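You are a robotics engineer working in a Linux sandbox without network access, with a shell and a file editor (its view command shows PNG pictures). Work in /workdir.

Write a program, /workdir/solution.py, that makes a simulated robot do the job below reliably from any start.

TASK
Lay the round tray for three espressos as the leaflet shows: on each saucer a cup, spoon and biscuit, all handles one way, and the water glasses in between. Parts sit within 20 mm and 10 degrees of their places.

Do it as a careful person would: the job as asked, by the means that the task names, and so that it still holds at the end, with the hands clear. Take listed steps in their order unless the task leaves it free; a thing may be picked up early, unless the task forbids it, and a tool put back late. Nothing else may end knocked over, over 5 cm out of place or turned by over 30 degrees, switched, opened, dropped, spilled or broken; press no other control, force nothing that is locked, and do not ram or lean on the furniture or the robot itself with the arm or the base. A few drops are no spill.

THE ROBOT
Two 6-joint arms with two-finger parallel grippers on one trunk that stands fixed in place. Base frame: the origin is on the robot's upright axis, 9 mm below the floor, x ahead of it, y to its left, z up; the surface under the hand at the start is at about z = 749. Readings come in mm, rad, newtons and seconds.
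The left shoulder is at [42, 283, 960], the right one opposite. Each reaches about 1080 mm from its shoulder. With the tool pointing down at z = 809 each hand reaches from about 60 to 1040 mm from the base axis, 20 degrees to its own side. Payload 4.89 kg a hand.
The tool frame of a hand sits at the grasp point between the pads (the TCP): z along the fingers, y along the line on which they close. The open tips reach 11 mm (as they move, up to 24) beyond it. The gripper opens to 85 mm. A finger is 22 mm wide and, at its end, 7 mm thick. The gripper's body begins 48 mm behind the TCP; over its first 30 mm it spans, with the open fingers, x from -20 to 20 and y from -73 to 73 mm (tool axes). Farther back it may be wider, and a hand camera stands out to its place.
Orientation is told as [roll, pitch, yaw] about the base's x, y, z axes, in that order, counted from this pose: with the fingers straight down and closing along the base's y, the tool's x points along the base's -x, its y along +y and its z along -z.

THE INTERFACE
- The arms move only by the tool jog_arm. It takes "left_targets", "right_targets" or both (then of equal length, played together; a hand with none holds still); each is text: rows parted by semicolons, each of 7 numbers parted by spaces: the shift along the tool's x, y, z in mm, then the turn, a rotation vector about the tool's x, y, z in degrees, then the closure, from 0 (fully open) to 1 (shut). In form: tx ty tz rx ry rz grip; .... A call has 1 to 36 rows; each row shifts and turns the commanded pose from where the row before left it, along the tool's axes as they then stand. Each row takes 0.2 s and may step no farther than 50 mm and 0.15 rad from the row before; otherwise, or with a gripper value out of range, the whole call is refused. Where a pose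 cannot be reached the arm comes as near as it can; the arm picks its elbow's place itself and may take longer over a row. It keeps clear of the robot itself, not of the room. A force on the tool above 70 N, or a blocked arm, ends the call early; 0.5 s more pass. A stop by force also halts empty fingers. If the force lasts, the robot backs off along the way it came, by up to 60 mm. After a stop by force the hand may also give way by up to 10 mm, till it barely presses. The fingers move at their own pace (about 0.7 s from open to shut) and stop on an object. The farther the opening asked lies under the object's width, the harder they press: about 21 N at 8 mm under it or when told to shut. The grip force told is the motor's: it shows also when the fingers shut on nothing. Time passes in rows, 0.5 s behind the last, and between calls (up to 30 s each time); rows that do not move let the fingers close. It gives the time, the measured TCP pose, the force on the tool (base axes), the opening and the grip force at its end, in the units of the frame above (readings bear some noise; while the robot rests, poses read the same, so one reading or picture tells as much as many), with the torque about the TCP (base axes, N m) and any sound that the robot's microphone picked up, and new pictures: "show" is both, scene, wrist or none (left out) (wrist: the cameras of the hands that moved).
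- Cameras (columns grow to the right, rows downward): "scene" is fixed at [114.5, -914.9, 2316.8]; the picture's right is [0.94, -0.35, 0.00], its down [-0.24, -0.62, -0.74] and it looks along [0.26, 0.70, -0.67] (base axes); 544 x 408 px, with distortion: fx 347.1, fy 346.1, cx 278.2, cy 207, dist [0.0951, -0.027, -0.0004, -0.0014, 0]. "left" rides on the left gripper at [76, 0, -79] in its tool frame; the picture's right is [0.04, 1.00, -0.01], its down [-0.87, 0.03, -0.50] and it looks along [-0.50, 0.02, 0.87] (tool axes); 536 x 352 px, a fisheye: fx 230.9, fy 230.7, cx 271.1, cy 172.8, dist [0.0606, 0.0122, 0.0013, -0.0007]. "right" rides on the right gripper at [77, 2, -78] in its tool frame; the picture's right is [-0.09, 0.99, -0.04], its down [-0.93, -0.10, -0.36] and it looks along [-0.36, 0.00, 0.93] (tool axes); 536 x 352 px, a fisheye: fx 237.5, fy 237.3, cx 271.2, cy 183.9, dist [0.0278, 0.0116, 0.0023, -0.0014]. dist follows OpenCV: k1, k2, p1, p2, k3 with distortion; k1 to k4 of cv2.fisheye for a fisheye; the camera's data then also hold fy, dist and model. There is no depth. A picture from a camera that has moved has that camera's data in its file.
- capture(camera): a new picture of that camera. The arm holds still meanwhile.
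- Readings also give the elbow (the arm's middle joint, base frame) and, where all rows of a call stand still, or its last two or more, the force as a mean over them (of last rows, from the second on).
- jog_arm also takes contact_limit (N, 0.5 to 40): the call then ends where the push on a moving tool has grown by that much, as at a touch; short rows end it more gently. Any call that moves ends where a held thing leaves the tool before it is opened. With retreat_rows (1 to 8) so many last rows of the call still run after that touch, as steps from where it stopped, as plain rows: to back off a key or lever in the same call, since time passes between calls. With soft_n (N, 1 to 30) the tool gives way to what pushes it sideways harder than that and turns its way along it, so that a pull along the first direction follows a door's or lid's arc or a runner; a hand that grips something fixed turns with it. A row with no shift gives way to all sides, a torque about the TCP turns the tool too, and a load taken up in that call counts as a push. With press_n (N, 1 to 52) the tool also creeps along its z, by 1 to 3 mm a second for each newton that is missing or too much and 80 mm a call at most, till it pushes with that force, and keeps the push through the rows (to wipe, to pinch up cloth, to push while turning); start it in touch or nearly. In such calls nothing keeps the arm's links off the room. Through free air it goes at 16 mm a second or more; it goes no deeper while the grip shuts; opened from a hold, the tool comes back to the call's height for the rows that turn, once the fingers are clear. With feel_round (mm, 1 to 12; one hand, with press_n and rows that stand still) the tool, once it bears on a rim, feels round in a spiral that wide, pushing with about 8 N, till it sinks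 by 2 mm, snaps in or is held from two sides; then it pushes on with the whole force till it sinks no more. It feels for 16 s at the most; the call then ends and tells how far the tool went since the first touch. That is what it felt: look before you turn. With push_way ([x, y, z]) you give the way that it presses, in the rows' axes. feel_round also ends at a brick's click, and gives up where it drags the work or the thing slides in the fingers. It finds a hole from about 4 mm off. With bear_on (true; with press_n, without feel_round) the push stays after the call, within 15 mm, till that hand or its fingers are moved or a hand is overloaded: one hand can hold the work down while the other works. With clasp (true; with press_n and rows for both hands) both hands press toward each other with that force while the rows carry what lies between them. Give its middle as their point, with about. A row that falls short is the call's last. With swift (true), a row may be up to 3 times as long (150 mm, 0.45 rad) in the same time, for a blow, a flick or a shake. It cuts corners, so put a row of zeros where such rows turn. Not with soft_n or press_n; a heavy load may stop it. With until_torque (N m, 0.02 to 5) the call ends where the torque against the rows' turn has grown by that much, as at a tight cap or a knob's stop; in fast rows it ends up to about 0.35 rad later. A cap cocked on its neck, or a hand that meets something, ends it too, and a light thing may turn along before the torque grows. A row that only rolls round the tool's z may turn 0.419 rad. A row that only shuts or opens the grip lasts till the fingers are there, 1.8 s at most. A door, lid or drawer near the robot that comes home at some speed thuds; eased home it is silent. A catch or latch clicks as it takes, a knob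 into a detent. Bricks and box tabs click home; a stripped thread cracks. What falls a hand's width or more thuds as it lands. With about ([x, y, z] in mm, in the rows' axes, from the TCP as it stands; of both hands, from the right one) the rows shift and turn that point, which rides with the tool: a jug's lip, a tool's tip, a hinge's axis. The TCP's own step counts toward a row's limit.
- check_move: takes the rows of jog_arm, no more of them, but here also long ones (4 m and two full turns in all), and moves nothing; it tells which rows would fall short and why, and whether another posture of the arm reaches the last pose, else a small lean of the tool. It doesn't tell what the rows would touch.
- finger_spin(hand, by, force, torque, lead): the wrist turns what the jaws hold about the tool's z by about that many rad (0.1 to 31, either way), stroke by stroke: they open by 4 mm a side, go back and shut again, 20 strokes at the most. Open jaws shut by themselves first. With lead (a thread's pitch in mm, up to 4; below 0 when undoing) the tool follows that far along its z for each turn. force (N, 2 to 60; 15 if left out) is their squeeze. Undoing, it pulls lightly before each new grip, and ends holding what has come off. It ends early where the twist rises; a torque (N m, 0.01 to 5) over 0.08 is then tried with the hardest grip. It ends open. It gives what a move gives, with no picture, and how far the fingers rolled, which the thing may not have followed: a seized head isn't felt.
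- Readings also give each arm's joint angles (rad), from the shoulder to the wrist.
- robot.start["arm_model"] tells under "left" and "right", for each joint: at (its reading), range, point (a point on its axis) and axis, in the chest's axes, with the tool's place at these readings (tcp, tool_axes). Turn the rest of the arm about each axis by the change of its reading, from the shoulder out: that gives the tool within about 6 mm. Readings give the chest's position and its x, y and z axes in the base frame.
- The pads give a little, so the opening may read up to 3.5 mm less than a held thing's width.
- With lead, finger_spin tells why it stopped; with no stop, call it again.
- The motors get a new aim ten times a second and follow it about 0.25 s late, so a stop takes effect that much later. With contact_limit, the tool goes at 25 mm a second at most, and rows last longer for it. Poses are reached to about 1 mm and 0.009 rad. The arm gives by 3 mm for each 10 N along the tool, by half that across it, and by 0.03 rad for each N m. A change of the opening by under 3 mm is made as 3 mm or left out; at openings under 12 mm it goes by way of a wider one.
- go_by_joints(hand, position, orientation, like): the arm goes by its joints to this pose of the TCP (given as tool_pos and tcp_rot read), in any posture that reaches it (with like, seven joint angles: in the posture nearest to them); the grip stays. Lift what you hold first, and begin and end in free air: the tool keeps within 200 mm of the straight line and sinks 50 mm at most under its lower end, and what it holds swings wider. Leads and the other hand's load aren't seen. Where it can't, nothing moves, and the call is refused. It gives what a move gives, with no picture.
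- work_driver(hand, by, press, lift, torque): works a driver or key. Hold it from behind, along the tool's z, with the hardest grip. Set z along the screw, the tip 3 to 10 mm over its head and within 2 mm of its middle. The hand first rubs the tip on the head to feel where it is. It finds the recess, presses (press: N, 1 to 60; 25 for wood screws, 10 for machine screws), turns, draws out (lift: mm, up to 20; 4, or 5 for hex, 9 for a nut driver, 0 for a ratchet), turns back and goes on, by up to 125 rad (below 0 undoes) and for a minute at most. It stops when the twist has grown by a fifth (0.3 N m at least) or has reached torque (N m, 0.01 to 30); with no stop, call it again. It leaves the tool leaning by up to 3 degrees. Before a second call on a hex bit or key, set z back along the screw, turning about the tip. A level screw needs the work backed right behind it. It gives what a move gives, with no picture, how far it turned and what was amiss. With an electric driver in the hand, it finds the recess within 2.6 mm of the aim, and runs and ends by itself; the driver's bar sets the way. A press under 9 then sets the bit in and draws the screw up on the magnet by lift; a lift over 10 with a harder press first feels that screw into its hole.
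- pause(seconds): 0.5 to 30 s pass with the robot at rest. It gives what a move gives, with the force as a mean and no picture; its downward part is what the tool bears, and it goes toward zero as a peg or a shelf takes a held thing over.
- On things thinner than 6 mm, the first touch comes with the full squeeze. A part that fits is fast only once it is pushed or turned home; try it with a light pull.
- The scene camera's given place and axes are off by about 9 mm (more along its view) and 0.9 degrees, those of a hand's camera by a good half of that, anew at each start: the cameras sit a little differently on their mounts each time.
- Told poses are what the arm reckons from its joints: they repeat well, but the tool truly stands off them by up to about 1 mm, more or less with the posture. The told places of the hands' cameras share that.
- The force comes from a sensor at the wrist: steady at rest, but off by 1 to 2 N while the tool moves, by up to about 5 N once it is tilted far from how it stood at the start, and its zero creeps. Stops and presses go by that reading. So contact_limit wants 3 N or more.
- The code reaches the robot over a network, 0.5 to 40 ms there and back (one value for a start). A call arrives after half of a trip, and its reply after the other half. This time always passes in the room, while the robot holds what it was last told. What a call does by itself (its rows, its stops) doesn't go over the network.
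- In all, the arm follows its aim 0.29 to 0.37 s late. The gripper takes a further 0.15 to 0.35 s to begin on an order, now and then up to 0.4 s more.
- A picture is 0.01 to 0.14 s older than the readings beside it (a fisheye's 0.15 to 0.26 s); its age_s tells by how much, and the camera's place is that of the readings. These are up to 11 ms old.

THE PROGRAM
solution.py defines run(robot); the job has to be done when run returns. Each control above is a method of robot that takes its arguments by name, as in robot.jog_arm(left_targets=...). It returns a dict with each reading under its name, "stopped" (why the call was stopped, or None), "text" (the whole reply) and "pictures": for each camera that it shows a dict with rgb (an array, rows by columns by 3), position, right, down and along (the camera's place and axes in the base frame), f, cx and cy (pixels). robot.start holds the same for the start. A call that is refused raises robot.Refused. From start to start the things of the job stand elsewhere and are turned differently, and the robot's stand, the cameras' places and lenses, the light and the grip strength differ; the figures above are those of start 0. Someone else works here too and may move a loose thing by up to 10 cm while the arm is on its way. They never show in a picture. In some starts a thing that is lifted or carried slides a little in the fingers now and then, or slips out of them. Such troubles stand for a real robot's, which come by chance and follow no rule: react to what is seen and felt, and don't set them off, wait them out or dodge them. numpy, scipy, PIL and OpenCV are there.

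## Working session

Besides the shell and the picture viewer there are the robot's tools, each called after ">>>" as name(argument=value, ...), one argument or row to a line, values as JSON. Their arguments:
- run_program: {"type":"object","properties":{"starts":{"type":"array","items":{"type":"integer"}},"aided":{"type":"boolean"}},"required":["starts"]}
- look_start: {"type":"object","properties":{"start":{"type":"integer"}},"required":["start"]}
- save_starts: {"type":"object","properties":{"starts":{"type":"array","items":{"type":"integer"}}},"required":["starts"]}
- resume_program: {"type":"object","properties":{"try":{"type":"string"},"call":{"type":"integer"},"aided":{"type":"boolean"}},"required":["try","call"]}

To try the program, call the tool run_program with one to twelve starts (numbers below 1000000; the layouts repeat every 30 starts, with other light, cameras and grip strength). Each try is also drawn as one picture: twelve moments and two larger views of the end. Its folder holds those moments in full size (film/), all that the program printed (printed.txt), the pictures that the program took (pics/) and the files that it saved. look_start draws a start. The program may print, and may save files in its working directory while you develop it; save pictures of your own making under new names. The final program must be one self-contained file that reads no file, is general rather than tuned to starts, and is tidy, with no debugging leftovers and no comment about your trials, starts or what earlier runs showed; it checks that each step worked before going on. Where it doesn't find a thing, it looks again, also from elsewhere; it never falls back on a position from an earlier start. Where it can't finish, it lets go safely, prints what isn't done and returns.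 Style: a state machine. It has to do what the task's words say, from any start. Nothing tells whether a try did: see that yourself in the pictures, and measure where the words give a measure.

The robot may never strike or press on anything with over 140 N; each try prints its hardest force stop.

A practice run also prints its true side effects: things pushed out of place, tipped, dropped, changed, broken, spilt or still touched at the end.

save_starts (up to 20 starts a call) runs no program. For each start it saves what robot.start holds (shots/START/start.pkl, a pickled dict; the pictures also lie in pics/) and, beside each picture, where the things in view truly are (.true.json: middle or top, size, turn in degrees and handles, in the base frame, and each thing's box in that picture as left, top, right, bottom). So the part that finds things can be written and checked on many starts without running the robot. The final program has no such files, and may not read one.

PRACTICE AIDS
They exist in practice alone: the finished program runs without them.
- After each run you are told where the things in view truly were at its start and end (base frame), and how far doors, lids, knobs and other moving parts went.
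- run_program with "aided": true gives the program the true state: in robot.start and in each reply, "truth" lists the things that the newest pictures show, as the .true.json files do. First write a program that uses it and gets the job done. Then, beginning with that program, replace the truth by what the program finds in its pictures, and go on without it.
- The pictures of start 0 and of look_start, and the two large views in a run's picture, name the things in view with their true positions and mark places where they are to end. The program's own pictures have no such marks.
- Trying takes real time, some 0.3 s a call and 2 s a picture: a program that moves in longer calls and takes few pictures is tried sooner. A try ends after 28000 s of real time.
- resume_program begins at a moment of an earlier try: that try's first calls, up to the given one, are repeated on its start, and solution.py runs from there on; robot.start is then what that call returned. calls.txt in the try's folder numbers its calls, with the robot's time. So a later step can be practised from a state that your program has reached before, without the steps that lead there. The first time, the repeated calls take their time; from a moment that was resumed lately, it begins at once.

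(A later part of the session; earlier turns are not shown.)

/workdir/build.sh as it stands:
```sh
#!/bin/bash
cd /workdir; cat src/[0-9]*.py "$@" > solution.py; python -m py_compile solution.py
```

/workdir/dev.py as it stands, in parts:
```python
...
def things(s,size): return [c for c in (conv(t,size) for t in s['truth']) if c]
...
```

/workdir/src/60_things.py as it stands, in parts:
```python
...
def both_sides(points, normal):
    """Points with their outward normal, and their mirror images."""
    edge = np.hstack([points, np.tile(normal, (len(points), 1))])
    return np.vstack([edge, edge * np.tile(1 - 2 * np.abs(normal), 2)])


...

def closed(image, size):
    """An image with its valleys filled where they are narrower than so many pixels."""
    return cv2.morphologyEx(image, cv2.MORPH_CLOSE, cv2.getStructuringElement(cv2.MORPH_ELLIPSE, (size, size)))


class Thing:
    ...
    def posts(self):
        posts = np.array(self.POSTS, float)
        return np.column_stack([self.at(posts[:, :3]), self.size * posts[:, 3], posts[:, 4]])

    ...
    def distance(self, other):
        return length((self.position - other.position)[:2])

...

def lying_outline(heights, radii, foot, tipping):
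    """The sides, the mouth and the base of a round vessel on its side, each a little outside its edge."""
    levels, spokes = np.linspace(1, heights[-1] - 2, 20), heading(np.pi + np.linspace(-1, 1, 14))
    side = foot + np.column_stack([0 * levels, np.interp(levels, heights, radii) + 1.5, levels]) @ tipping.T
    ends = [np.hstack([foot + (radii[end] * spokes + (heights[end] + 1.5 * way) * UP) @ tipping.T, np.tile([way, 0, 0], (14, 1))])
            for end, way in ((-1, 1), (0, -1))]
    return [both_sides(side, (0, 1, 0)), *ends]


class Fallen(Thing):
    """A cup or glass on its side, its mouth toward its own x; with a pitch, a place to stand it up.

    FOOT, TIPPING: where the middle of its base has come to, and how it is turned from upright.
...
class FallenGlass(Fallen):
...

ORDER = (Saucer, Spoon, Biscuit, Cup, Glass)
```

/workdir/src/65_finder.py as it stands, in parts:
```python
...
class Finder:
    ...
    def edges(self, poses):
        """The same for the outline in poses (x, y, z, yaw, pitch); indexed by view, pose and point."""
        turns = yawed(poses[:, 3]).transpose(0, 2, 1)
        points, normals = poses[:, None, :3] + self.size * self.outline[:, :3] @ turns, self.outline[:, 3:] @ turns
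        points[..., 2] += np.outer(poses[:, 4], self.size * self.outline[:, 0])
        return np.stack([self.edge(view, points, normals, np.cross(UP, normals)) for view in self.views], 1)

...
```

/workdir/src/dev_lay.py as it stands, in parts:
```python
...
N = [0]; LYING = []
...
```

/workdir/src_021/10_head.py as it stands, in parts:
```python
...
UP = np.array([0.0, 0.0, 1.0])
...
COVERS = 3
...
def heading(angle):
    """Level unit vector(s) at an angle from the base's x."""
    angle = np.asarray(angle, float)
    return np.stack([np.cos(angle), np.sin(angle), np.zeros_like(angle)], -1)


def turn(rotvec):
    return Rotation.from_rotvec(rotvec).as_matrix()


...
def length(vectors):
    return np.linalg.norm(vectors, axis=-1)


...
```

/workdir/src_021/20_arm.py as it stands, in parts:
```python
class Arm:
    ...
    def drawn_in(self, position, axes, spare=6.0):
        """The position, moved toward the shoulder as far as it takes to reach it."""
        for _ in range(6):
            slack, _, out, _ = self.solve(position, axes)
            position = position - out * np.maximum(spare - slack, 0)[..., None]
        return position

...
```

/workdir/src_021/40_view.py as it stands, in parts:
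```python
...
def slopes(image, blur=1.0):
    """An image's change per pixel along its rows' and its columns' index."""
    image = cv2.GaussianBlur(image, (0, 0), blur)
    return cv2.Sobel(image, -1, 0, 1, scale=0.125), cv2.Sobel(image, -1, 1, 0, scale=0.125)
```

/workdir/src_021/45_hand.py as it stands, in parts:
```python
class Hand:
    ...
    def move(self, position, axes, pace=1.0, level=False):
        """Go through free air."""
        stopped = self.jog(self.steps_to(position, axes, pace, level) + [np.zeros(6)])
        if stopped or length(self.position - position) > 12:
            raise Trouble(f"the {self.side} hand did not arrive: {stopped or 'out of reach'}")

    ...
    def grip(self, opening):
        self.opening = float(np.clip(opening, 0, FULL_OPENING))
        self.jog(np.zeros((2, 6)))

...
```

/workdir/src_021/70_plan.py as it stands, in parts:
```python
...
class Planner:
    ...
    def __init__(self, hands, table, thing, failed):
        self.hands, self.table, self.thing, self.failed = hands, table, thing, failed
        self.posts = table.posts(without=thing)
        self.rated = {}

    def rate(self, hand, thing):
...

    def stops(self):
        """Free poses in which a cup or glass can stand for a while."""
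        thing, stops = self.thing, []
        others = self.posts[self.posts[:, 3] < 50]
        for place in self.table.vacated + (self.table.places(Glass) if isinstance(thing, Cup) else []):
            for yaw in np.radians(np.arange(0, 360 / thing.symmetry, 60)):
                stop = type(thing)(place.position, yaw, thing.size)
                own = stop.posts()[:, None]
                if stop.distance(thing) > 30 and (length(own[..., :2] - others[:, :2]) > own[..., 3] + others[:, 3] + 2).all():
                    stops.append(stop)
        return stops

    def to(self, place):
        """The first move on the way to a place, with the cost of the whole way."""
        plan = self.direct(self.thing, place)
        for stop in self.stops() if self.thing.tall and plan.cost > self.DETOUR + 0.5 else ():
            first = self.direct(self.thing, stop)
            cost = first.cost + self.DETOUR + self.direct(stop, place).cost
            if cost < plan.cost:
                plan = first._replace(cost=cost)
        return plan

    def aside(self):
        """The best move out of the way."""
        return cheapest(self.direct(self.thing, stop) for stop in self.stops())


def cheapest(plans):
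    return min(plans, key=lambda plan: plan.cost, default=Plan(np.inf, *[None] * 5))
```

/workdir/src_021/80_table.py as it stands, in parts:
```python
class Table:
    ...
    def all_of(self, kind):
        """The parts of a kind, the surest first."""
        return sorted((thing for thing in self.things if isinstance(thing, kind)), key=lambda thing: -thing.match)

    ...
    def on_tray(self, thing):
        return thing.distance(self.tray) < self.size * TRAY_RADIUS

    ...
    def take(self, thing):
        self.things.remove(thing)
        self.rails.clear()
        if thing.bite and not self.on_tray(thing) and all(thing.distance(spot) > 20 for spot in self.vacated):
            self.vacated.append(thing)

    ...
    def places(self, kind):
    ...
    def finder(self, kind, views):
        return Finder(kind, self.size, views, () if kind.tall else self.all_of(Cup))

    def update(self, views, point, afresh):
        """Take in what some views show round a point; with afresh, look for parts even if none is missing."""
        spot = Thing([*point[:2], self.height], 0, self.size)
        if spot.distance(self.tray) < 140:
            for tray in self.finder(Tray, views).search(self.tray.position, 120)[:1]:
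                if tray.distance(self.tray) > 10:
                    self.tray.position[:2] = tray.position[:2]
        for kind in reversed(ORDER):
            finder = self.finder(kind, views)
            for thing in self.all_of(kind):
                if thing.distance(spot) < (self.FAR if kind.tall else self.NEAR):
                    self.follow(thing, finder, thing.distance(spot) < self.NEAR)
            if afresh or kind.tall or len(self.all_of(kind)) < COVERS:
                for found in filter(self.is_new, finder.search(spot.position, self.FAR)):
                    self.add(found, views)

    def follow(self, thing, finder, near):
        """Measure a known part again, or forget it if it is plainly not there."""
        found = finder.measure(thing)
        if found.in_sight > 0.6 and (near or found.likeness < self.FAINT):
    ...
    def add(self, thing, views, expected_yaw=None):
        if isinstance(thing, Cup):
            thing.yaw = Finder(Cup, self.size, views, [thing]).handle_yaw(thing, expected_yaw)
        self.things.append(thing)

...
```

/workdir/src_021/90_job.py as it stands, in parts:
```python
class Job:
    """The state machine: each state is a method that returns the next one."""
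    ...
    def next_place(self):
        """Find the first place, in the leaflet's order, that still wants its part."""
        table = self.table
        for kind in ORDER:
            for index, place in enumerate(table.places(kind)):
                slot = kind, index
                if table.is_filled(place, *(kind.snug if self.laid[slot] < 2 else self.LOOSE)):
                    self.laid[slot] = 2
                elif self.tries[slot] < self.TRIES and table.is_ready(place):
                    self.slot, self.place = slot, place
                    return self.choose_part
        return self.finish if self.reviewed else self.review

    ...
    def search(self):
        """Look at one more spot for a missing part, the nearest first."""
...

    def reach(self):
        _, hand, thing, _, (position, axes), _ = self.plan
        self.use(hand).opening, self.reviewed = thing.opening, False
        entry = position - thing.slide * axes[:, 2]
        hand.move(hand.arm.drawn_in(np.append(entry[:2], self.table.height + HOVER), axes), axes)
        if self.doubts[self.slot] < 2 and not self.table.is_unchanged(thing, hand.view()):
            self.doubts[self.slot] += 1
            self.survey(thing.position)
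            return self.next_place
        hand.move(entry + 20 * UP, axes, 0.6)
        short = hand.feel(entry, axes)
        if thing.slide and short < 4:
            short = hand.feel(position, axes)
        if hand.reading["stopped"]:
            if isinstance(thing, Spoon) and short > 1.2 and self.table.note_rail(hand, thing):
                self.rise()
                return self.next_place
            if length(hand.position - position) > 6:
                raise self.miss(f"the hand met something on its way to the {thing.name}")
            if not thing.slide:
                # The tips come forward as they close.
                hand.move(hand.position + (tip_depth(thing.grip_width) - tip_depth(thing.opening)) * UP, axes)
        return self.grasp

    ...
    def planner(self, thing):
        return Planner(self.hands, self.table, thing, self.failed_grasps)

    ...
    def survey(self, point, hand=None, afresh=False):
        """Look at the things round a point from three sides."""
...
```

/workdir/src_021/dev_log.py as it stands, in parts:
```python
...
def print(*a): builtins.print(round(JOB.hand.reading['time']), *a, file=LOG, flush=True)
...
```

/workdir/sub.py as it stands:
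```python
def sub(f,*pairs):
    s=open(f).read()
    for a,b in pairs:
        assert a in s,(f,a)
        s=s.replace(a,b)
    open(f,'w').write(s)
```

```bash
cd /workdir; cat src/dev_drop.py src/dev_lay.py t31.py; ls runs | tail -40
```

```text
rng = np.random.default_rng(int(time.time() * 1000) % 100000)
def update(self, views, target, afresh):
    for v in views: v.rec.update(tag='trio', target=target, before=state_of(self), afresh=afresh)
    seen = [c for c in (conv(t, self.size) for t in views[-1].truth) if c]
    near = lambda t: length((t.position - target)[:2]) < 200
    self.things = [t for t in self.things if not near(t)] + [t for t in seen if near(t)]
    views[0].rec['after'] = state_of(self)
Table.update = update
N = [0]
def next_place(self):
    N[0] += 1; t = self.table
    if N[0] > 22: return self.finish
    kind = Spoon if N[0] % 3 else Biscuit
    self.slot = kind, N[0]
    thing = t.all_of(kind)[rng.integers(len(t.all_of(kind)))]
    if t.rails: thing = t.nearest(self.plan.thing); kind = type(thing)
    for _ in range(10):
        r = rng.choice([rng.uniform(0, 130), rng.uniform(0, 130), rng.uniform(130, 240)]); a = rng.uniform(0, 7) if r < 130 else rng.choice([-1, 1]) * rng.uniform(1.2, 2.1)
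        self.place = kind(t.tray.at(r * heading(a) + 40 * UP), rng.uniform(0, 7), t.size)
        self.plan = self.planner(thing).direct(thing, self.place)
        if self.plan.cost < 5: break
    print('try', kind.name, 'r', round(thing.distance(t.tray) / t.size), 'z', round(thing.position[2] - t.height), 'tilt', thing.t['tilt'], 'cost', round(self.plan.cost, 1))
    return self.reach if self.plan.hand else self.next_place
Job.next_place = next_place
Table.is_unchanged = lambda *a: True
def check(self):
    r = _check(self); print('   ok w', self.w); return r
Job.check = check


rng = np.random.default_rng(int(time.time() * 1000) % 100000)
N = [0]; LYING = []
def next_place(self):
    N[0] += 1; t = self.table
    if N[0] > 24: return self.finish
    self.slot = Glass, N[0]
    fallen = t.all_of(Fallen); plans = []
    if fallen and self.tries[fallen[0]] < 1:
        thing = fallen[0]; self.tries[thing] += 1; P = self.planner(thing)
        plans = [P.direct(thing, type(thing)(self.home, y, t.size, 1)) for y in np.arange(6) * 1.047]
    else:
        for _ in range(40):
            up = t.all_of((Cup, Glass)[rng.random() < .6]); up = [u for u in up if u.position[1] < t.tray.position[1]] or up
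            if not up: continue
            up = up[rng.integers(len(up))]; K = FallenCup if type(up) is Cup else FallenGlass
            P = self.planner(up); P.posts = np.vstack([P.posts, up.in_the_way()])
            where = rng.integers(4)
            p = [t.tray.at(rng.uniform(0, 110) * heading(rng.uniform(0, 7)) + 5 * UP), up.position, up.position + [-40, 0, 0], t.tray.at([rng.uniform(-120, 60), rng.uniform(-560, -500), 0])][where]
            place = K(p, rng.uniform(0, 7), t.size); own = place.posts()[:, None]; others = P.posts[P.posts[:, 3] < 50][:len(P.posts[P.posts[:, 3] < 50]) - len(up.in_the_way())]
            if not (length(own[..., :2] - others[:, :2]) > own[..., 3] + others[:, 3]).all(): continue
            plans = [P.direct(K(up.position, y, t.size, 1), place) for y in np.arange(8) * .785]
            if cheapest(plans).cost < 4: break
        self.home = up.position; t.things.remove(up); t.things.append(cheapest(plans).thing)
    self.plan = cheapest(plans); self.place = self.plan.place
    print('try', self.plan.thing.name, 'RIGHT' if self.place.pitch else 'lay', self.place.position, round(np.degrees(self.place.yaw)), 'cost', round(self.plan.cost, 1))
    return self.reach if self.plan.hand else self.next_place
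Job.next_place = next_place
Table.is_unchanged = lambda *a: True
def check(self):
    p = self.plan.place
    if p.pitch: self.table.things.remove(p)
    r = _check(self)
    T = min((t for s in SHOTS[-3:] for t in s['truth'] if p.name[7:] in t['name']), key=lambda t: length(t['centre'][:2] - p.position[:2]))
    print('   w', self.w, 'moved', (T['centre'] - p.position) @ yawed(p.yaw), 'tilt', T['tilt'], T['size'])
    if not p.pitch:
        d = (T['centre'] - p.position) @ yawed(p.yaw)
        if 'glass' in p.name: p.position[:2] = T['centre'][:2]; p.yaw += d[1] / 360
        SHOTS[-3]['lying'] = (p.name, p.position.copy(), p.yaw, T)
    return r
Job.check = check
from t15 import *
L=pickle.load(open('v/L.pkl','rb'))
def margin(self,finder,fits): self.parts=fits; return fits.mean()-self.sure
if 'margin' not in vars(Fallen): Fallen.margin=margin
NEG=[]
for st in range(209,217):
    D=load(21,st); S=D['shots']
    for i in trios(D)[2:42:10]: NEG.append((st,i,S[i:i+3],D['tray'],'none',S[i]['target'],0,None))
def job(a):
    (st,i,ss,tray,name,p,yaw,T),K=a; r=np.random.default_rng(i)
    c=np.append((T['centre'] if T else p)[:2]+r.normal(0,15,2),tray[0][2]); kn=[k for k in known(ss[0]['after'],tray[2]) if k.tall] if not T else []
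    F=Finder(K,tray[2],[V(s) for s in ss]); got=[]; m=F.measure; F.measure=lambda t:(got.append(m(t)),got[-1])[1]; F.search(c,130); out=[]; hit=0
    for k in sorted(got,key=lambda k:-k.match):
        if k.in_sight<.55 or any(k.clashes(o) for o in kn): continue
        kn.append(k); d=(k.position-T['centre'])@yawed(k.yaw) if T else np.ones(3)*99
        lab='F' if length(d[:2])>45 else 'T' if K.name==name else 'X'; hit+=lab=='T'
        out.append((lab,st,i,k.likeness,*k.parts,*d[:2],k.position[2]-p[2],np.degrees(wrap(k.yaw-yaw)),k.yaw,*k.position))
    if K.name==name and not hit: out.append(('M',st,i,*np.zeros(9),*p))
    return out
def show(rs):
    ims=[]
    for r in rs:
        it=[x for x in L+NEG if x[:2]==r[1:3] and (r[0]=='F' or x[7])][-1]; g=level_grid(np.zeros(3),50,70,.9)[...,[1,0,2]]@yawed(r[-4]).T+r[-3:]+27*UP
        ims.append(label(bgr(V(it[2][0]).sample(g)[0]),r[0]+' '.join(f'{100*x:.0f}' for x in r[3:7])))
    mont(ims,'v/a.png',9)
if __name__=='__main__':
  SH=[]
  for K in (FallenGlass,FallenCup):
    with Pool(2) as p: R=sum(p.map(job,[(l,K) for l in [l for l in L if K is FallenGlass or 'cup' in l[4]]+NEG]),[])
    print(K.name,Counter(r[0] for r in R)); T=sorted([r for r in R if r[0] in'TM'],key=lambda r:r[3]); F=sorted([r for r in R if r[0]=='F'],key=lambda r:-r[3])
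    A=np.array([r[3:11] for r in T]); print('T min/med/max',A.min(0),np.median(A,0),A.max(0),A[:6,0],sep='\n  '); print(np.array([r[3:7] for r in F[:5]])); SH+=T[:4]+F[:5]
  show(SH)
013_start67
014_start67
015_start60
015_start67
016_start104
016_start113
016_start75
016_start79
017_start127
017_start134
017_start135
017_start143
018_start127
018_start135
018_start152
018_start160
019_start201
019_start202
019_start203
019_start204
019_start205
019_start206
019_start207
019_start208
020_start202
020_start203
020_start206
020_start207
021_start209
021_start210
021_start211
021_start212
021_start213
021_start214
021_start215
021_start216
022_start205
022_start207
022_start211
022_start213
```

```bash
cd /workdir && cat sub.py | head -20; python - <<'E'
import re
p='src/60_things.py'; s=open(p).read()
a=s.index('def lying_outline'); b=s.index('ORDER = (')
s=s[:a]+'''class FallenGlass(Thing):
    """A glass on its side, its mouth toward its own x.

    FOOT, TIPPING: where the middle of its base has come to, and how it is turned from upright.
    """

    name, tall, apart = "fallen glass", True, 45
    FOOT, TIPPING = np.array([-37, 0, 24.5]), turn([0, np.radians(88), 0])
    EDGES = lying_outline([0, 13, 74], [20, 24.7, 27], FOOT, TIPPING)
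    sure, contrast, heights, sweep, rivals = 0.3, 0.15, (1, 9), 8, [0, 180]
    POSTS = [(-22, 0, 50, 26, 0), (0, 0, 52, 26, 0), (22, 0, 54, 30, 0)]
    pinch, bite, width, room = (-3, 0, 25.5), 6, 51, 22
    azimuths, tilts = [0], range(-45, 46, 5)
    span, sag, drop = 45, 28, -4.0

    @classmethod
    def tint(cls, rgb):
        """It has the colour of what it lies on: take how strong the edges are."""
        strength = length(np.hypot(*slopes(np.log(rgb + 12), 0.7)))
        return closed(np.tanh(strength / (0.02 + 2 * np.median(strength))), 7)

    def clashes(self, other):
        return self.distance(other) < (self.apart if other.tall else 25)


class RightedGlass(Glass):
    """A place for a glass that the hand holds as it took it lying."""

    width, room = FallenGlass.width, FallenGlass.room

    def grasps(self):
        lying = FallenGlass(self.position, self.yaw, self.size)
        offsets, frames, awkward = lying.grasps()
        return (offsets - self.size * lying.FOOT) @ lying.TIPPING, lying.TIPPING.T @ frames, awkward


'''+s[b:]
s=s.replace('''def closed(image, size):''','''def lying_outline(heights, radii, foot, tipping):
    """The two sides and the two ends of a round vessel that is tipped over, a little outside its edges."""
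    levels, spokes = np.linspace(1, heights[-1] - 2, 20), heading(np.pi + np.linspace(-1, 1, 14))
    side = np.column_stack([0 * levels, np.interp(levels, heights, radii) + 1.5, levels])
    pieces = np.split(both_sides(foot + side @ tipping.T, (0, 1, 0)), 2)
    for end, way in ((-1, 1), (0, -1)):
        arc = radii[end] * spokes + (heights[end] + 1.5 * way) * UP
        pieces.append(np.hstack([foot + arc @ tipping.T, np.tile([way, 0, 0], (len(arc), 1))]))
    return pieces


def closed(image, size):''')
open(p,'w').write(s)
s=open('t31.py').read()
s=s.replace("if 'margin' not in vars(Fallen): Fallen.margin=margin","FallenGlass.margin=margin").replace("(FallenGlass,FallenCup)","(FallenGlass,)").replace("*k.parts,","min(k.parts[:2]),*k.parts[2:],").replace("SH+=T[:4]+F[:5]","SH+=T[:5]+F[:4]")
open('t31.py','w').write(s)
E
./build.sh src/dev_log.py; time python t31.py
```

```text
def sub(f,*pairs):
    s=open(f).read()
    for a,b in pairs:
        assert a in s,(f,a)
        s=s.replace(a,b)
    open(f,'w').write(s)
fallen glass Counter({'F': 131, 'T': 26, 'X': 2})
T min/med/max
  [ 0.32 -0.06  0.13  0.11 -1.27 -1.89 -1.79 -4.68]
  [0.48 0.46 0.46 0.47 0.84 0.14 2.88 0.13]
  [ 0.62  0.68  0.67  0.65  2.65  4.99 13.61 17.07]
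  [0.32 0.32 0.32 0.35 0.35 0.38]
[[0.43 0.1  0.31 0.69]
 [0.37 0.4  0.48 0.02]
 [0.36 0.39 0.52 0.  ]
 [0.34 0.56 0.02 0.11]
 [0.34 0.33 0.11 0.34]]
real	1m19.465s
user	2m26.585s
sys	0m1.073s
```

View /workdir/v/a.png

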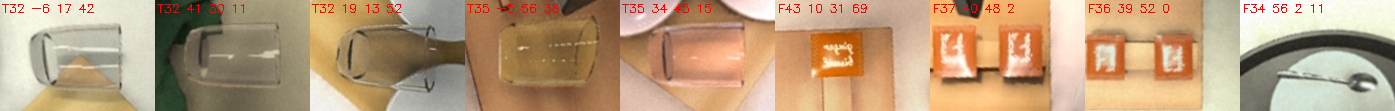

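```bash
cd /workdir && python - <<'E'
from sub import sub
sub('src/60_things.py',("        return self.distance(other) < (self.apart if other.tall else 25)","        return self.distance(other) < self.apart"))
sub('src/70_plan.py',
("""        self.rated = {}
""","""        self.stops = self.free_poses(type(thing)) if thing.tall else []
        self.rated = {}
"""),
('''    def stops(self):
        """Free poses in which a cup or glass can stand for a while."""
        thing, stops = self.thing, []
        others = self.posts[self.posts[:, 3] < 50]
        for place in self.table.vacated + (self.table.places(Glass) if isinstance(thing, Cup) else []):
            for yaw in np.radians(np.arange(0, 360 / thing.symmetry, 60)):
                stop = type(thing)(place.position, yaw, thing.size)
                own = stop.posts()[:, None]
                if stop.distance(thing) > 30 and (length(own[..., :2] - others[:, :2]) > own[..., 3] + others[:, 3] + 2).all():
                    stops.append(stop)
        return stops
''','''    def free_poses(self, kind):
        """Poses in which the cup or glass can be put down for a while."""
        others, poses = self.posts[self.posts[:, 3] < 50], []
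        for place in self.table.vacated + (self.table.places(Glass) if kind is Cup else []):
            for yaw in np.radians(np.arange(0, 360 / kind.symmetry, 60)):
                pose = kind(place.position, yaw, self.thing.size)
                own = pose.posts()[:, None]
                room = length(own[..., :2] - others[:, :2]) - own[..., 3] - others[:, 3]
                if (room > 2).all() and (kind is RightedGlass or pose.distance(self.thing) > 30):
                    poses.append(pose)
        return poses
'''),
("self.stops() if self.thing.tall and plan.cost","self.stops if plan.cost"),
('''for stop in self.stops())
''','''for stop in self.stops)

    def upright(self):
        """The first move that it takes to stand a fallen glass up."""
        return cheapest(map(self.to, self.free_poses(RightedGlass)))
'''))
sub('src/80_table.py',
("        if thing.bite and not self.on_tray(thing) and all(thing.distance(spot) > 20 for spot in self.vacated):",
 "        stood_aside = isinstance(thing, (Saucer, Cup, Glass)) and not self.on_tray(thing)\n        if stood_aside and all(thing.distance(spot) > 20 for spot in self.vacated):"),
("""        for kind in reversed(ORDER):
            finder""","""        for fallen in self.all_of(FallenGlass):
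            if fallen.distance(spot) < self.FAR:
                self.things.remove(fallen)
        for kind in reversed(ORDER):
            finder"""),
("""                    self.add(found, views)

""","""                    self.add(found, views)
        if self.vacated and len(self.all_of((Glass, FallenGlass))) < COVERS:
            self.things += list(filter(self.is_new, self.finder(FallenGlass, views).search(spot.position, self.FAR)))[:1]

"""))
sub('src/90_job.py',
("""        table = self.table
        for kind in ORDER:
            for index""","""        table = self.table
        if table.all_of(FallenGlass) and self.tries[FallenGlass] < self.TRIES:
            return self.stand_up
        for kind in ORDER:
            for index"""),
("""    def reach(self):
""",'''    def stand_up(self):
        """Look closely at a glass that lies on its side, and plan to set it upright."""
        self.slot, self.place = FallenGlass, None
        self.tries[self.slot] += 1
        self.survey(self.table.all_of(FallenGlass)[0].position)
        plan = cheapest(self.planner(glass).upright() for glass in self.table.all_of(FallenGlass))
        if np.isinf(plan.cost):
            return self.next_place
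        self.plan = plan
        return self.reach

    def reach(self):
'''))
E
cat > src/dev_tip.py <<'E'


rng = np.random.default_rng(int(time.time() * 1000) % 100000)
_carry = Job.carry; N = Counter()
def carry(self):
    _, hand, thing, place, pick, put = self.plan
    if N[type(thing)] < {Glass: 4, Cup: 3, FallenGlass: 0}.get(type(thing), 1):
        N[type(thing)] += 1; h = rng.uniform(15, 70)
        hand.move(hand.arm.drawn_in(hand.position + h * UP, hand.axes), hand.axes, 0.4)
        hand.grip(thing.grip_width + 2 + 6 * (thing.grip_width < 12)); print('   LET FALL', thing.name, round(h))
    return _carry(self)
Job.carry = carry
E
./build.sh src/dev_log.py src/dev_tip.py; grep -n -i -B3 -A6 "slipped" runs/021_start21[36]/log.txt | cut -c1-190 | sed 's/runs.021_start//' | head -70
```

```text
(no output)
```

```bash
cd /workdir && grep -h -B2 -A4 "carry:" runs/021_start21[36]/log.txt runs/019*/log.txt | cut -c1-170 | head -70
```

```text
292 saucer 2 right cost 1.0 w 2.4 ERR [-1.7  1.   1.5] 0.0 0.42
319    STOP stopped in row 6 (right hand): the held thing left the tool; the commanded pose is now the measured one
319 carry: the right hand did not arrive: stopped in row 6 (right hand): the held thing left the tool; the commanded pose is now the measured one
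328    new 53 spoon [ 756.1 -326.8  760.9] 0.18
353 grasp: the fingers did not get the spoon
396    touch put 1.7
407 spoon 0 right cost 2.1 w -3.8 ERR [-5.1 -1.2 -7.1] 2.9 0.07
--
791 glass 0 right cost 0.0 w -0.6 ERR [-0.2 -0.2 -1.5] 0.0 0.37
813    STOP stopped in row 6 (right hand): the held thing left the tool; the commanded pose is now the measured one
813 carry: the right hand did not arrive: stopped in row 6 (right hand): the held thing left the tool; the commanded pose is now the measured one
821    new 141 glass [ 824.9 -456.5  755.6] 0.44
856 glass 1 right cost 0.0 w -0.2 ERR [-1.   0.2 -1.9] 0.0 0.36
905 glass 2 left cost 0.3 w -1.0 ERR [-0.7  0.1 -1.9] 0.0 0.4
939 END cpu 137 heading -12.2
--
646 cup 0 right cost 0.0 w -0.2 ERR [ 0.3 -0.1 -0.8] 0.4 0.24
668    STOP stopped in row 5 (right hand): the held thing left the tool; the commanded pose is now the measured one
668 carry: the right hand did not arrive: stopped in row 5 (right hand): the held thing left the tool; the commanded pose is now the measured one
677    new 113 cup [ 897.2 -408.4  759. ] 0.32
714 cup 1 right cost 0.1 w -0.2 ERR [ 0.1  0.1 -1.1] 0.4 0.21
755 cup 2 right cost 0.0 w -0.2 ERR [-0.6  0.7  0. ] 0.4 0.16
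796 glass 0 right cost 0.0 w -0.6 ERR [ 0.1  0.7 -1.5] 0.0 0.29
820    STOP stopped in row 7 (right hand): the held thing left the tool; the commanded pose is now the measured one
820 carry: the right hand did not arrive: stopped in row 7 (right hand): the held thing left the tool; the commanded pose is now the measured one
870 glass 1 right cost 0.7 w -0.3 ERR [-0.1  1.1 -1.5] 0.0 0.29
878    have [3, 3, 3, 3, 2]
889    have [3, 3, 3, 3, 2]
902    have [3, 3, 3, 3, 2]
--
134    have [3, 4, 3, 3, 3]
167    STOP stopped in row 8 (left hand): the held thing left the tool; the commanded pose is now the measured one
167 carry: the left hand did not arrive: stopped in row 8 (left hand): the held thing left the tool; the commanded pose is now the measured one
178    new 32 saucer [702.7 408.8 754.6] 0.37
225 saucer 0 left cost 1.0 w 3.1 ERR [-1.  -1.1  1.1] 0.0 0.43
270 saucer 1 left cost 1.0 w 2.1 ERR [0.5 0.4 0.8] 0.0 0.43
293    STOP stopped in row 8 (left hand): the held thing left the tool; the commanded pose is now the measured one
293 carry: the left hand did not arrive: stopped in row 8 (left hand): the held thing left the tool; the commanded pose is now the measured one
305    new 53 saucer [907.5 439.1 753.1] 0.4
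351 saucer 2 left cost 1.0 w 1.4 ERR [ 1.7 -3.5  0.8] 0.0 0.43
405 spoon 0 left cost 1.1 w -0.1 ERR [ 0.3 -0.8 -2.6] 2.8 0.12
435    STOP stopped in row 8 (right hand): the held thing left the tool; the commanded pose is now the measured one
435 carry: the right hand did not arrive: stopped in row 8 (right hand): the held thing left the tool; the commanded pose is now the measured one
483 spoon 1 right cost 1.1 w 0.2 ERR [-4.  -0.3 -1.2] 7.8 0.17
529 spoon 1 left cost 1.9 w -0.1 ERR [-1.4  1.  -9. ] 3.5 0.06
544    gone 91 spoon [ 752.4 -384.5  761.7]
544    new 91 spoon [ 807.9 -382.6  763.6] 0.01
```

```bash
cd /workdir && sed -i 's/rng.uniform(15, 70)/rng.uniform(40, 90)/' src/dev_tip.py && ./build.sh src/dev_log.py src/dev_tip.py && cat res.py
```

```text
import sys,glob,re,numpy as np
for f in sorted(glob.glob(f'/workdir/runs/{int(sys.argv[1]):03d}_*/log.txt')):
    print('==',f.split('/')[-2]); rails=0
    for l in open(f):
        l=l.rstrip()
        if ' have ' in l: continue
        if 'touch pick' in l and (float(l.split()[-1])<8 or int(l.split()[0])<60): rails+=1; continue
        m=re.search(r'cost (\S+) w (\S+) ERR \[(.*?)\] (\S+) (\S+)',l)
        if m and 'STOPOVER' not in l:
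            e=np.array(m[3].split(),float)
            if float(m[1])<4 and np.hypot(*e[:2])<7 and abs(float(m[4]))<5 and float(m[5])>.04: continue
        print(re.sub(r'; the commanded.*|stopped in row \d+ ','',l)[:140])
    print('touches',rails-1)
```

>>> run_program(
  starts=[216,204,208,203],
  aided=true,
)

```text
start 216: the program ran to its end; ended at 3061 s after 1518 calls; force stops 0; side effects: none; picture: runs/023_start216/film.png
truly, at the start (base frame, mm): round bar tray middle [791.0, -171.0, 762.0], turned -88.0 degrees; small saucer middle [763.0, 229.0, 767.0], turned -41.0 degrees; demitasse cup middle [914.0, -408.0, 786.0], turned -2.0 degrees; demitasse spoon middle [684.0, -463.0, 770.0], turned 77.0 degrees; wrapped ginger biscuit middle [688.0, -575.0, 773.0], turned 90.0 degrees; small water glass middle [830.0, -430.0, 797.0], turned 19.0 degrees; small saucer middle [844.0, 85.0, 767.0], turned -67.0 degrees; demitasse cup middle [915.0, -487.0, 786.0], turned -160.0 degrees; demitasse spoon middle [728.0, -448.0, 772.0], turned 90.0 degrees; wrapped ginger biscuit middle [742.0, -575.0, 773.0], turned 90.0 degrees; small water glass middle [815.0, -506.0, 797.0], turned -79.0 degrees; small saucer middle [955.0, 198.0, 767.0], turned 45.0 degrees; demitasse cup middle [935.0, -571.0, 786.0], turned 137.0 degrees; demitasse spoon middle [761.0, -451.0, 772.0], turned 84.0 degrees; wrapped ginger biscuit middle [796.0, -575.0, 773.0], turned 90.0 degrees; small water glass middle [952.0, 89.0, 796.0], turned 131.0 degrees
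truly, at the end (base frame, mm): round bar tray middle [791.0, -171.0, 762.0], turned -88.0 degrees; small saucer middle [879.0, -193.0, 763.0], turned -97.0 degrees; demitasse cup middle [876.0, -203.0, 792.0], turned -105.0 degrees; demitasse spoon middle [762.0, -251.0, 775.0], turned 76.0 degrees; wrapped ginger biscuit middle [726.0, -65.0, 772.0], turned 77.0 degrees; small water glass middle [823.0, -290.0, 791.0], turned 26.0 degrees; small saucer middle [769.0, -76.0, 763.0], turned -44.0 degrees; demitasse cup middle [767.0, -86.0, 792.0], turned -104.0 degrees; demitasse spoon middle [805.0, -88.0, 776.0], turned 76.0 degrees; wrapped ginger biscuit middle [836.0, -182.0, 773.0], turned 75.0 degrees; small water glass middle [876.0, -83.0, 791.0], turned -11.0 degrees; small saucer middle [726.0, -239.0, 763.0], turned 54.0 degrees; demitasse cup middle [943.0, -539.0, 780.0], turned 172.0 degrees; demitasse spoon middle [915.0, -206.0, 775.0], turned 77.0 degrees; wrapped ginger biscuit middle [683.0, -228.0, 772.0], turned 76.0 degrees; small water glass middle [954.0, 160.0, 784.0], turned 176.0 degrees

start 204: the program ran to its end; ended at 1359 s after 712 calls; force stops 0; side effects: none; picture: runs/023_start204/film.png
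truly, at the start (base frame, mm): round bar tray middle [815.0, 36.0, 756.0], turned -98.0 degrees; small saucer middle [703.0, 421.0, 763.0], turned 135.0 degrees; demitasse cup middle [963.0, -225.0, 781.0], turned 63.0 degrees; demitasse spoon middle [707.0, -281.0, 768.0], turned 86.0 degrees; wrapped ginger biscuit middle [711.0, -401.0, 768.0], turned 92.0 degrees; small water glass middle [858.0, -229.0, 792.0], turned -115.0 degrees; small saucer middle [824.0, 304.0, 763.0], turned 59.0 degrees; demitasse cup middle [998.0, -323.0, 781.0], turned -51.0 degrees; demitasse spoon middle [754.0, -280.0, 768.0], turned 92.0 degrees; wrapped ginger biscuit middle [785.0, -399.0, 768.0], turned 91.0 degrees; small water glass middle [868.0, -329.0, 792.0], turned -79.0 degrees; small saucer middle [912.0, 431.0, 763.0], turned 163.0 degrees; demitasse cup middle [968.0, -387.0, 781.0], turned 171.0 degrees; demitasse spoon middle [800.0, -278.0, 768.0], turned 92.0 degrees; wrapped ginger biscuit middle [836.0, -398.0, 768.0], turned 92.0 degrees; small water glass middle [944.0, 324.0, 792.0], turned -30.0 degrees
truly, at the end (base frame, mm): round bar tray middle [815.0, 36.0, 756.0], turned -98.0 degrees; small saucer middle [909.0, 32.0, 758.0], turned 105.0 degrees; demitasse cup middle [768.0, -57.0, 787.0], turned -94.0 degrees; demitasse spoon middle [805.0, -53.0, 770.0], turned 91.0 degrees; small water glass middle [693.0, 42.0, 786.0], turned -93.0 degrees; small saucer middle [773.0, 119.0, 758.0], turned 73.0 degrees; demitasse cup middle [909.0, 22.0, 787.0], turned -91.0 degrees; demitasse spoon middle [944.0, 26.0, 769.0], turned 92.0 degrees; wrapped ginger biscuit middle [864.0, 34.0, 767.0], turned 87.0 degrees; small water glass middle [871.0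, -72.0, 786.0], turned -63.0 degrees; small saucer middle [769.0, -47.0, 758.0], turned 163.0 degrees; demitasse cup middle [772.0, 109.0, 787.0], turned -94.0 degrees; demitasse spoon middle [810.0, 115.0, 770.0], turned 90.0 degrees; wrapped ginger biscuit middle [725.0, -47.0, 767.0], turned 86.0 degrees; small water glass middle [882.0, 140.0, 786.0], turned -33.0 degrees

start 208: the program ran to its end; ended at 2876 s after 1308 calls; force stops 0; side effects: none; picture: runs/023_start208/film.png
truly, at the start (base frame, mm): round bar tray middle [780.0, 16.0, 749.0], turned -112.0 degrees; small saucer middle [744.0, 435.0, 756.0], turned 116.0 degrees; demitasse cup middle [995.0, -233.0, 773.0], turned 26.0 degrees; demitasse spoon middle [722.0, -260.0, 757.0], turned 89.0 degrees; wrapped ginger biscuit middle [719.0, -385.0, 758.0], turned 89.0 degrees; small water glass middle [881.0, -217.0, 783.0], turned 67.0 degrees; small saucer middle [831.0, 288.0, 756.0], turned -54.0 degrees; demitasse cup middle [971.0, -317.0, 773.0], turned 42.0 degrees; demitasse spoon middle [754.0, -259.0, 757.0], turned 88.0 degrees; wrapped ginger biscuit middle [779.0, -386.0, 758.0], turned 178.0 degrees; small water glass middle [874.0, -306.0, 783.0], turned -141.0 degrees; small saucer middle [944.0, 390.0, 756.0], turned -115.0 degrees; demitasse cup middle [965.0, -393.0, 773.0], turned 155.0 degrees; demitasse spoon middle [810.0, -262.0, 757.0], turned 66.0 degrees; wrapped ginger biscuit middle [838.0, -388.0, 758.0], turned 89.0 degrees; small water glass middle [937.0, 279.0, 784.0], turned 173.0 degrees
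truly, at the end (base frame, mm): round bar tray middle [780.0, 16.0, 749.0], turned -112.0 degrees; small saucer middle [876.0, 8.0, 750.0], turned 88.0 degrees; demitasse cup middle [724.0, -72.0, 780.0], turned -95.0 degrees; demitasse spoon middle [916.0, 1.0, 763.0], turned 87.0 degrees; wrapped ginger biscuit middle [836.0, 12.0, 759.0], turned 85.0 degrees; small water glass middle [851.0, 120.0, 779.0], turned 85.0 degrees; small saucer middle [738.0, 103.0, 750.0], turned -30.0 degrees; demitasse cup middle [736.0, 93.0, 780.0], turned -94.0 degrees; demitasse spoon middle [776.0, 94.0, 762.0], turned 86.0 degrees; wrapped ginger biscuit middle [682.0, -58.0, 760.0], turned -91.0 degrees; small water glass middle [834.0, -260.0, 774.0], turned -133.0 degrees; small saucer middle [726.0, -61.0, 750.0], turned -114.0 degrees; demitasse cup middle [876.0, -1.0, 780.0], turned -94.0 degrees; demitasse spoon middle [763.0, -70.0, 762.0], turned 88.0 degrees; wrapped ginger biscuit middle [695.0, 107.0, 759.0], turned 82.0 degrees; small water glass middle [1162.0, 286.0, 762.0], turned 37.0 degrees

start 203: the program ran to its end; ended at 3508 s after 1583 calls; force stops 0; side effects: none; picture: runs/023_start203/film.png
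truly, at the start (base frame, mm): round bar tray middle [786.0, 97.0, 761.0], turned -60.0 degrees; small saucer middle [603.0, 449.0, 766.0], turned 12.0 degrees; demitasse cup middle [1042.0, -114.0, 785.0], turned -33.0 degrees; demitasse spoon middle [778.0, -199.0, 769.0], turned 97.0 degrees; wrapped ginger biscuit middle [802.0, -321.0, 770.0], turned -82.0 degrees; small water glass middle [921.0, -133.0, 795.0], turned -23.0 degrees; small saucer middle [714.0, 358.0, 766.0], turned -21.0 degrees; demitasse cup middle [1054.0, -213.0, 785.0], turned -47.0 degrees; demitasse spoon middle [823.0, -219.0, 766.0], turned 88.0 degrees; wrapped ginger biscuit middle [860.0, -312.0, 770.0], turned 122.0 degrees; small water glass middle [939.0, -236.0, 795.0], turned 75.0 degrees; small saucer middle [796.0, 483.0, 766.0], turned 12.0 degrees; demitasse cup middle [1038.0, -281.0, 785.0], turned 117.0 degrees; demitasse spoon middle [864.0, -213.0, 766.0], turned 94.0 degrees; wrapped ginger biscuit middle [929.0, -310.0, 770.0], turned 128.0 degrees; small water glass middle [844.0, 389.0, 796.0], turned -174.0 degrees
truly, at the end (base frame, mm): round bar tray middle [786.0, 97.0, 761.0], turned -60.0 degrees; small saucer middle [880.0, 116.0, 762.0], turned -5.0 degrees; demitasse cup middle [758.0, -6.0, 792.0], turned -78.0 degrees; demitasse spoon middle [920.0, 120.0, 775.0], turned 103.0 degrees; wrapped ginger biscuit middle [836.0, 108.0, 772.0], turned -80.0 degrees; small water glass middle [1018.0, -162.0, 783.0], turned 32.0 degrees; small saucer middle [724.0, 170.0, 762.0], turned -14.0 degrees; demitasse cup middle [882.0, 104.0, 792.0], turned -77.0 degrees; small water glass middle [825.0, 216.0, 791.0], turned 114.0 degrees; small saucer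 middle [755.0, 6.0, 762.0], turned 20.0 degrees; demitasse cup middle [725.0, 158.0, 792.0], turned -79.0 degrees; demitasse spoon middle [795.0, 7.0, 774.0], turned 104.0 degrees; wrapped ginger biscuit middle [710.0, -2.0, 772.0], turned 103.0 degrees; small water glass middle [759.0, 417.0, 783.0], turned -123.0 degrees
```

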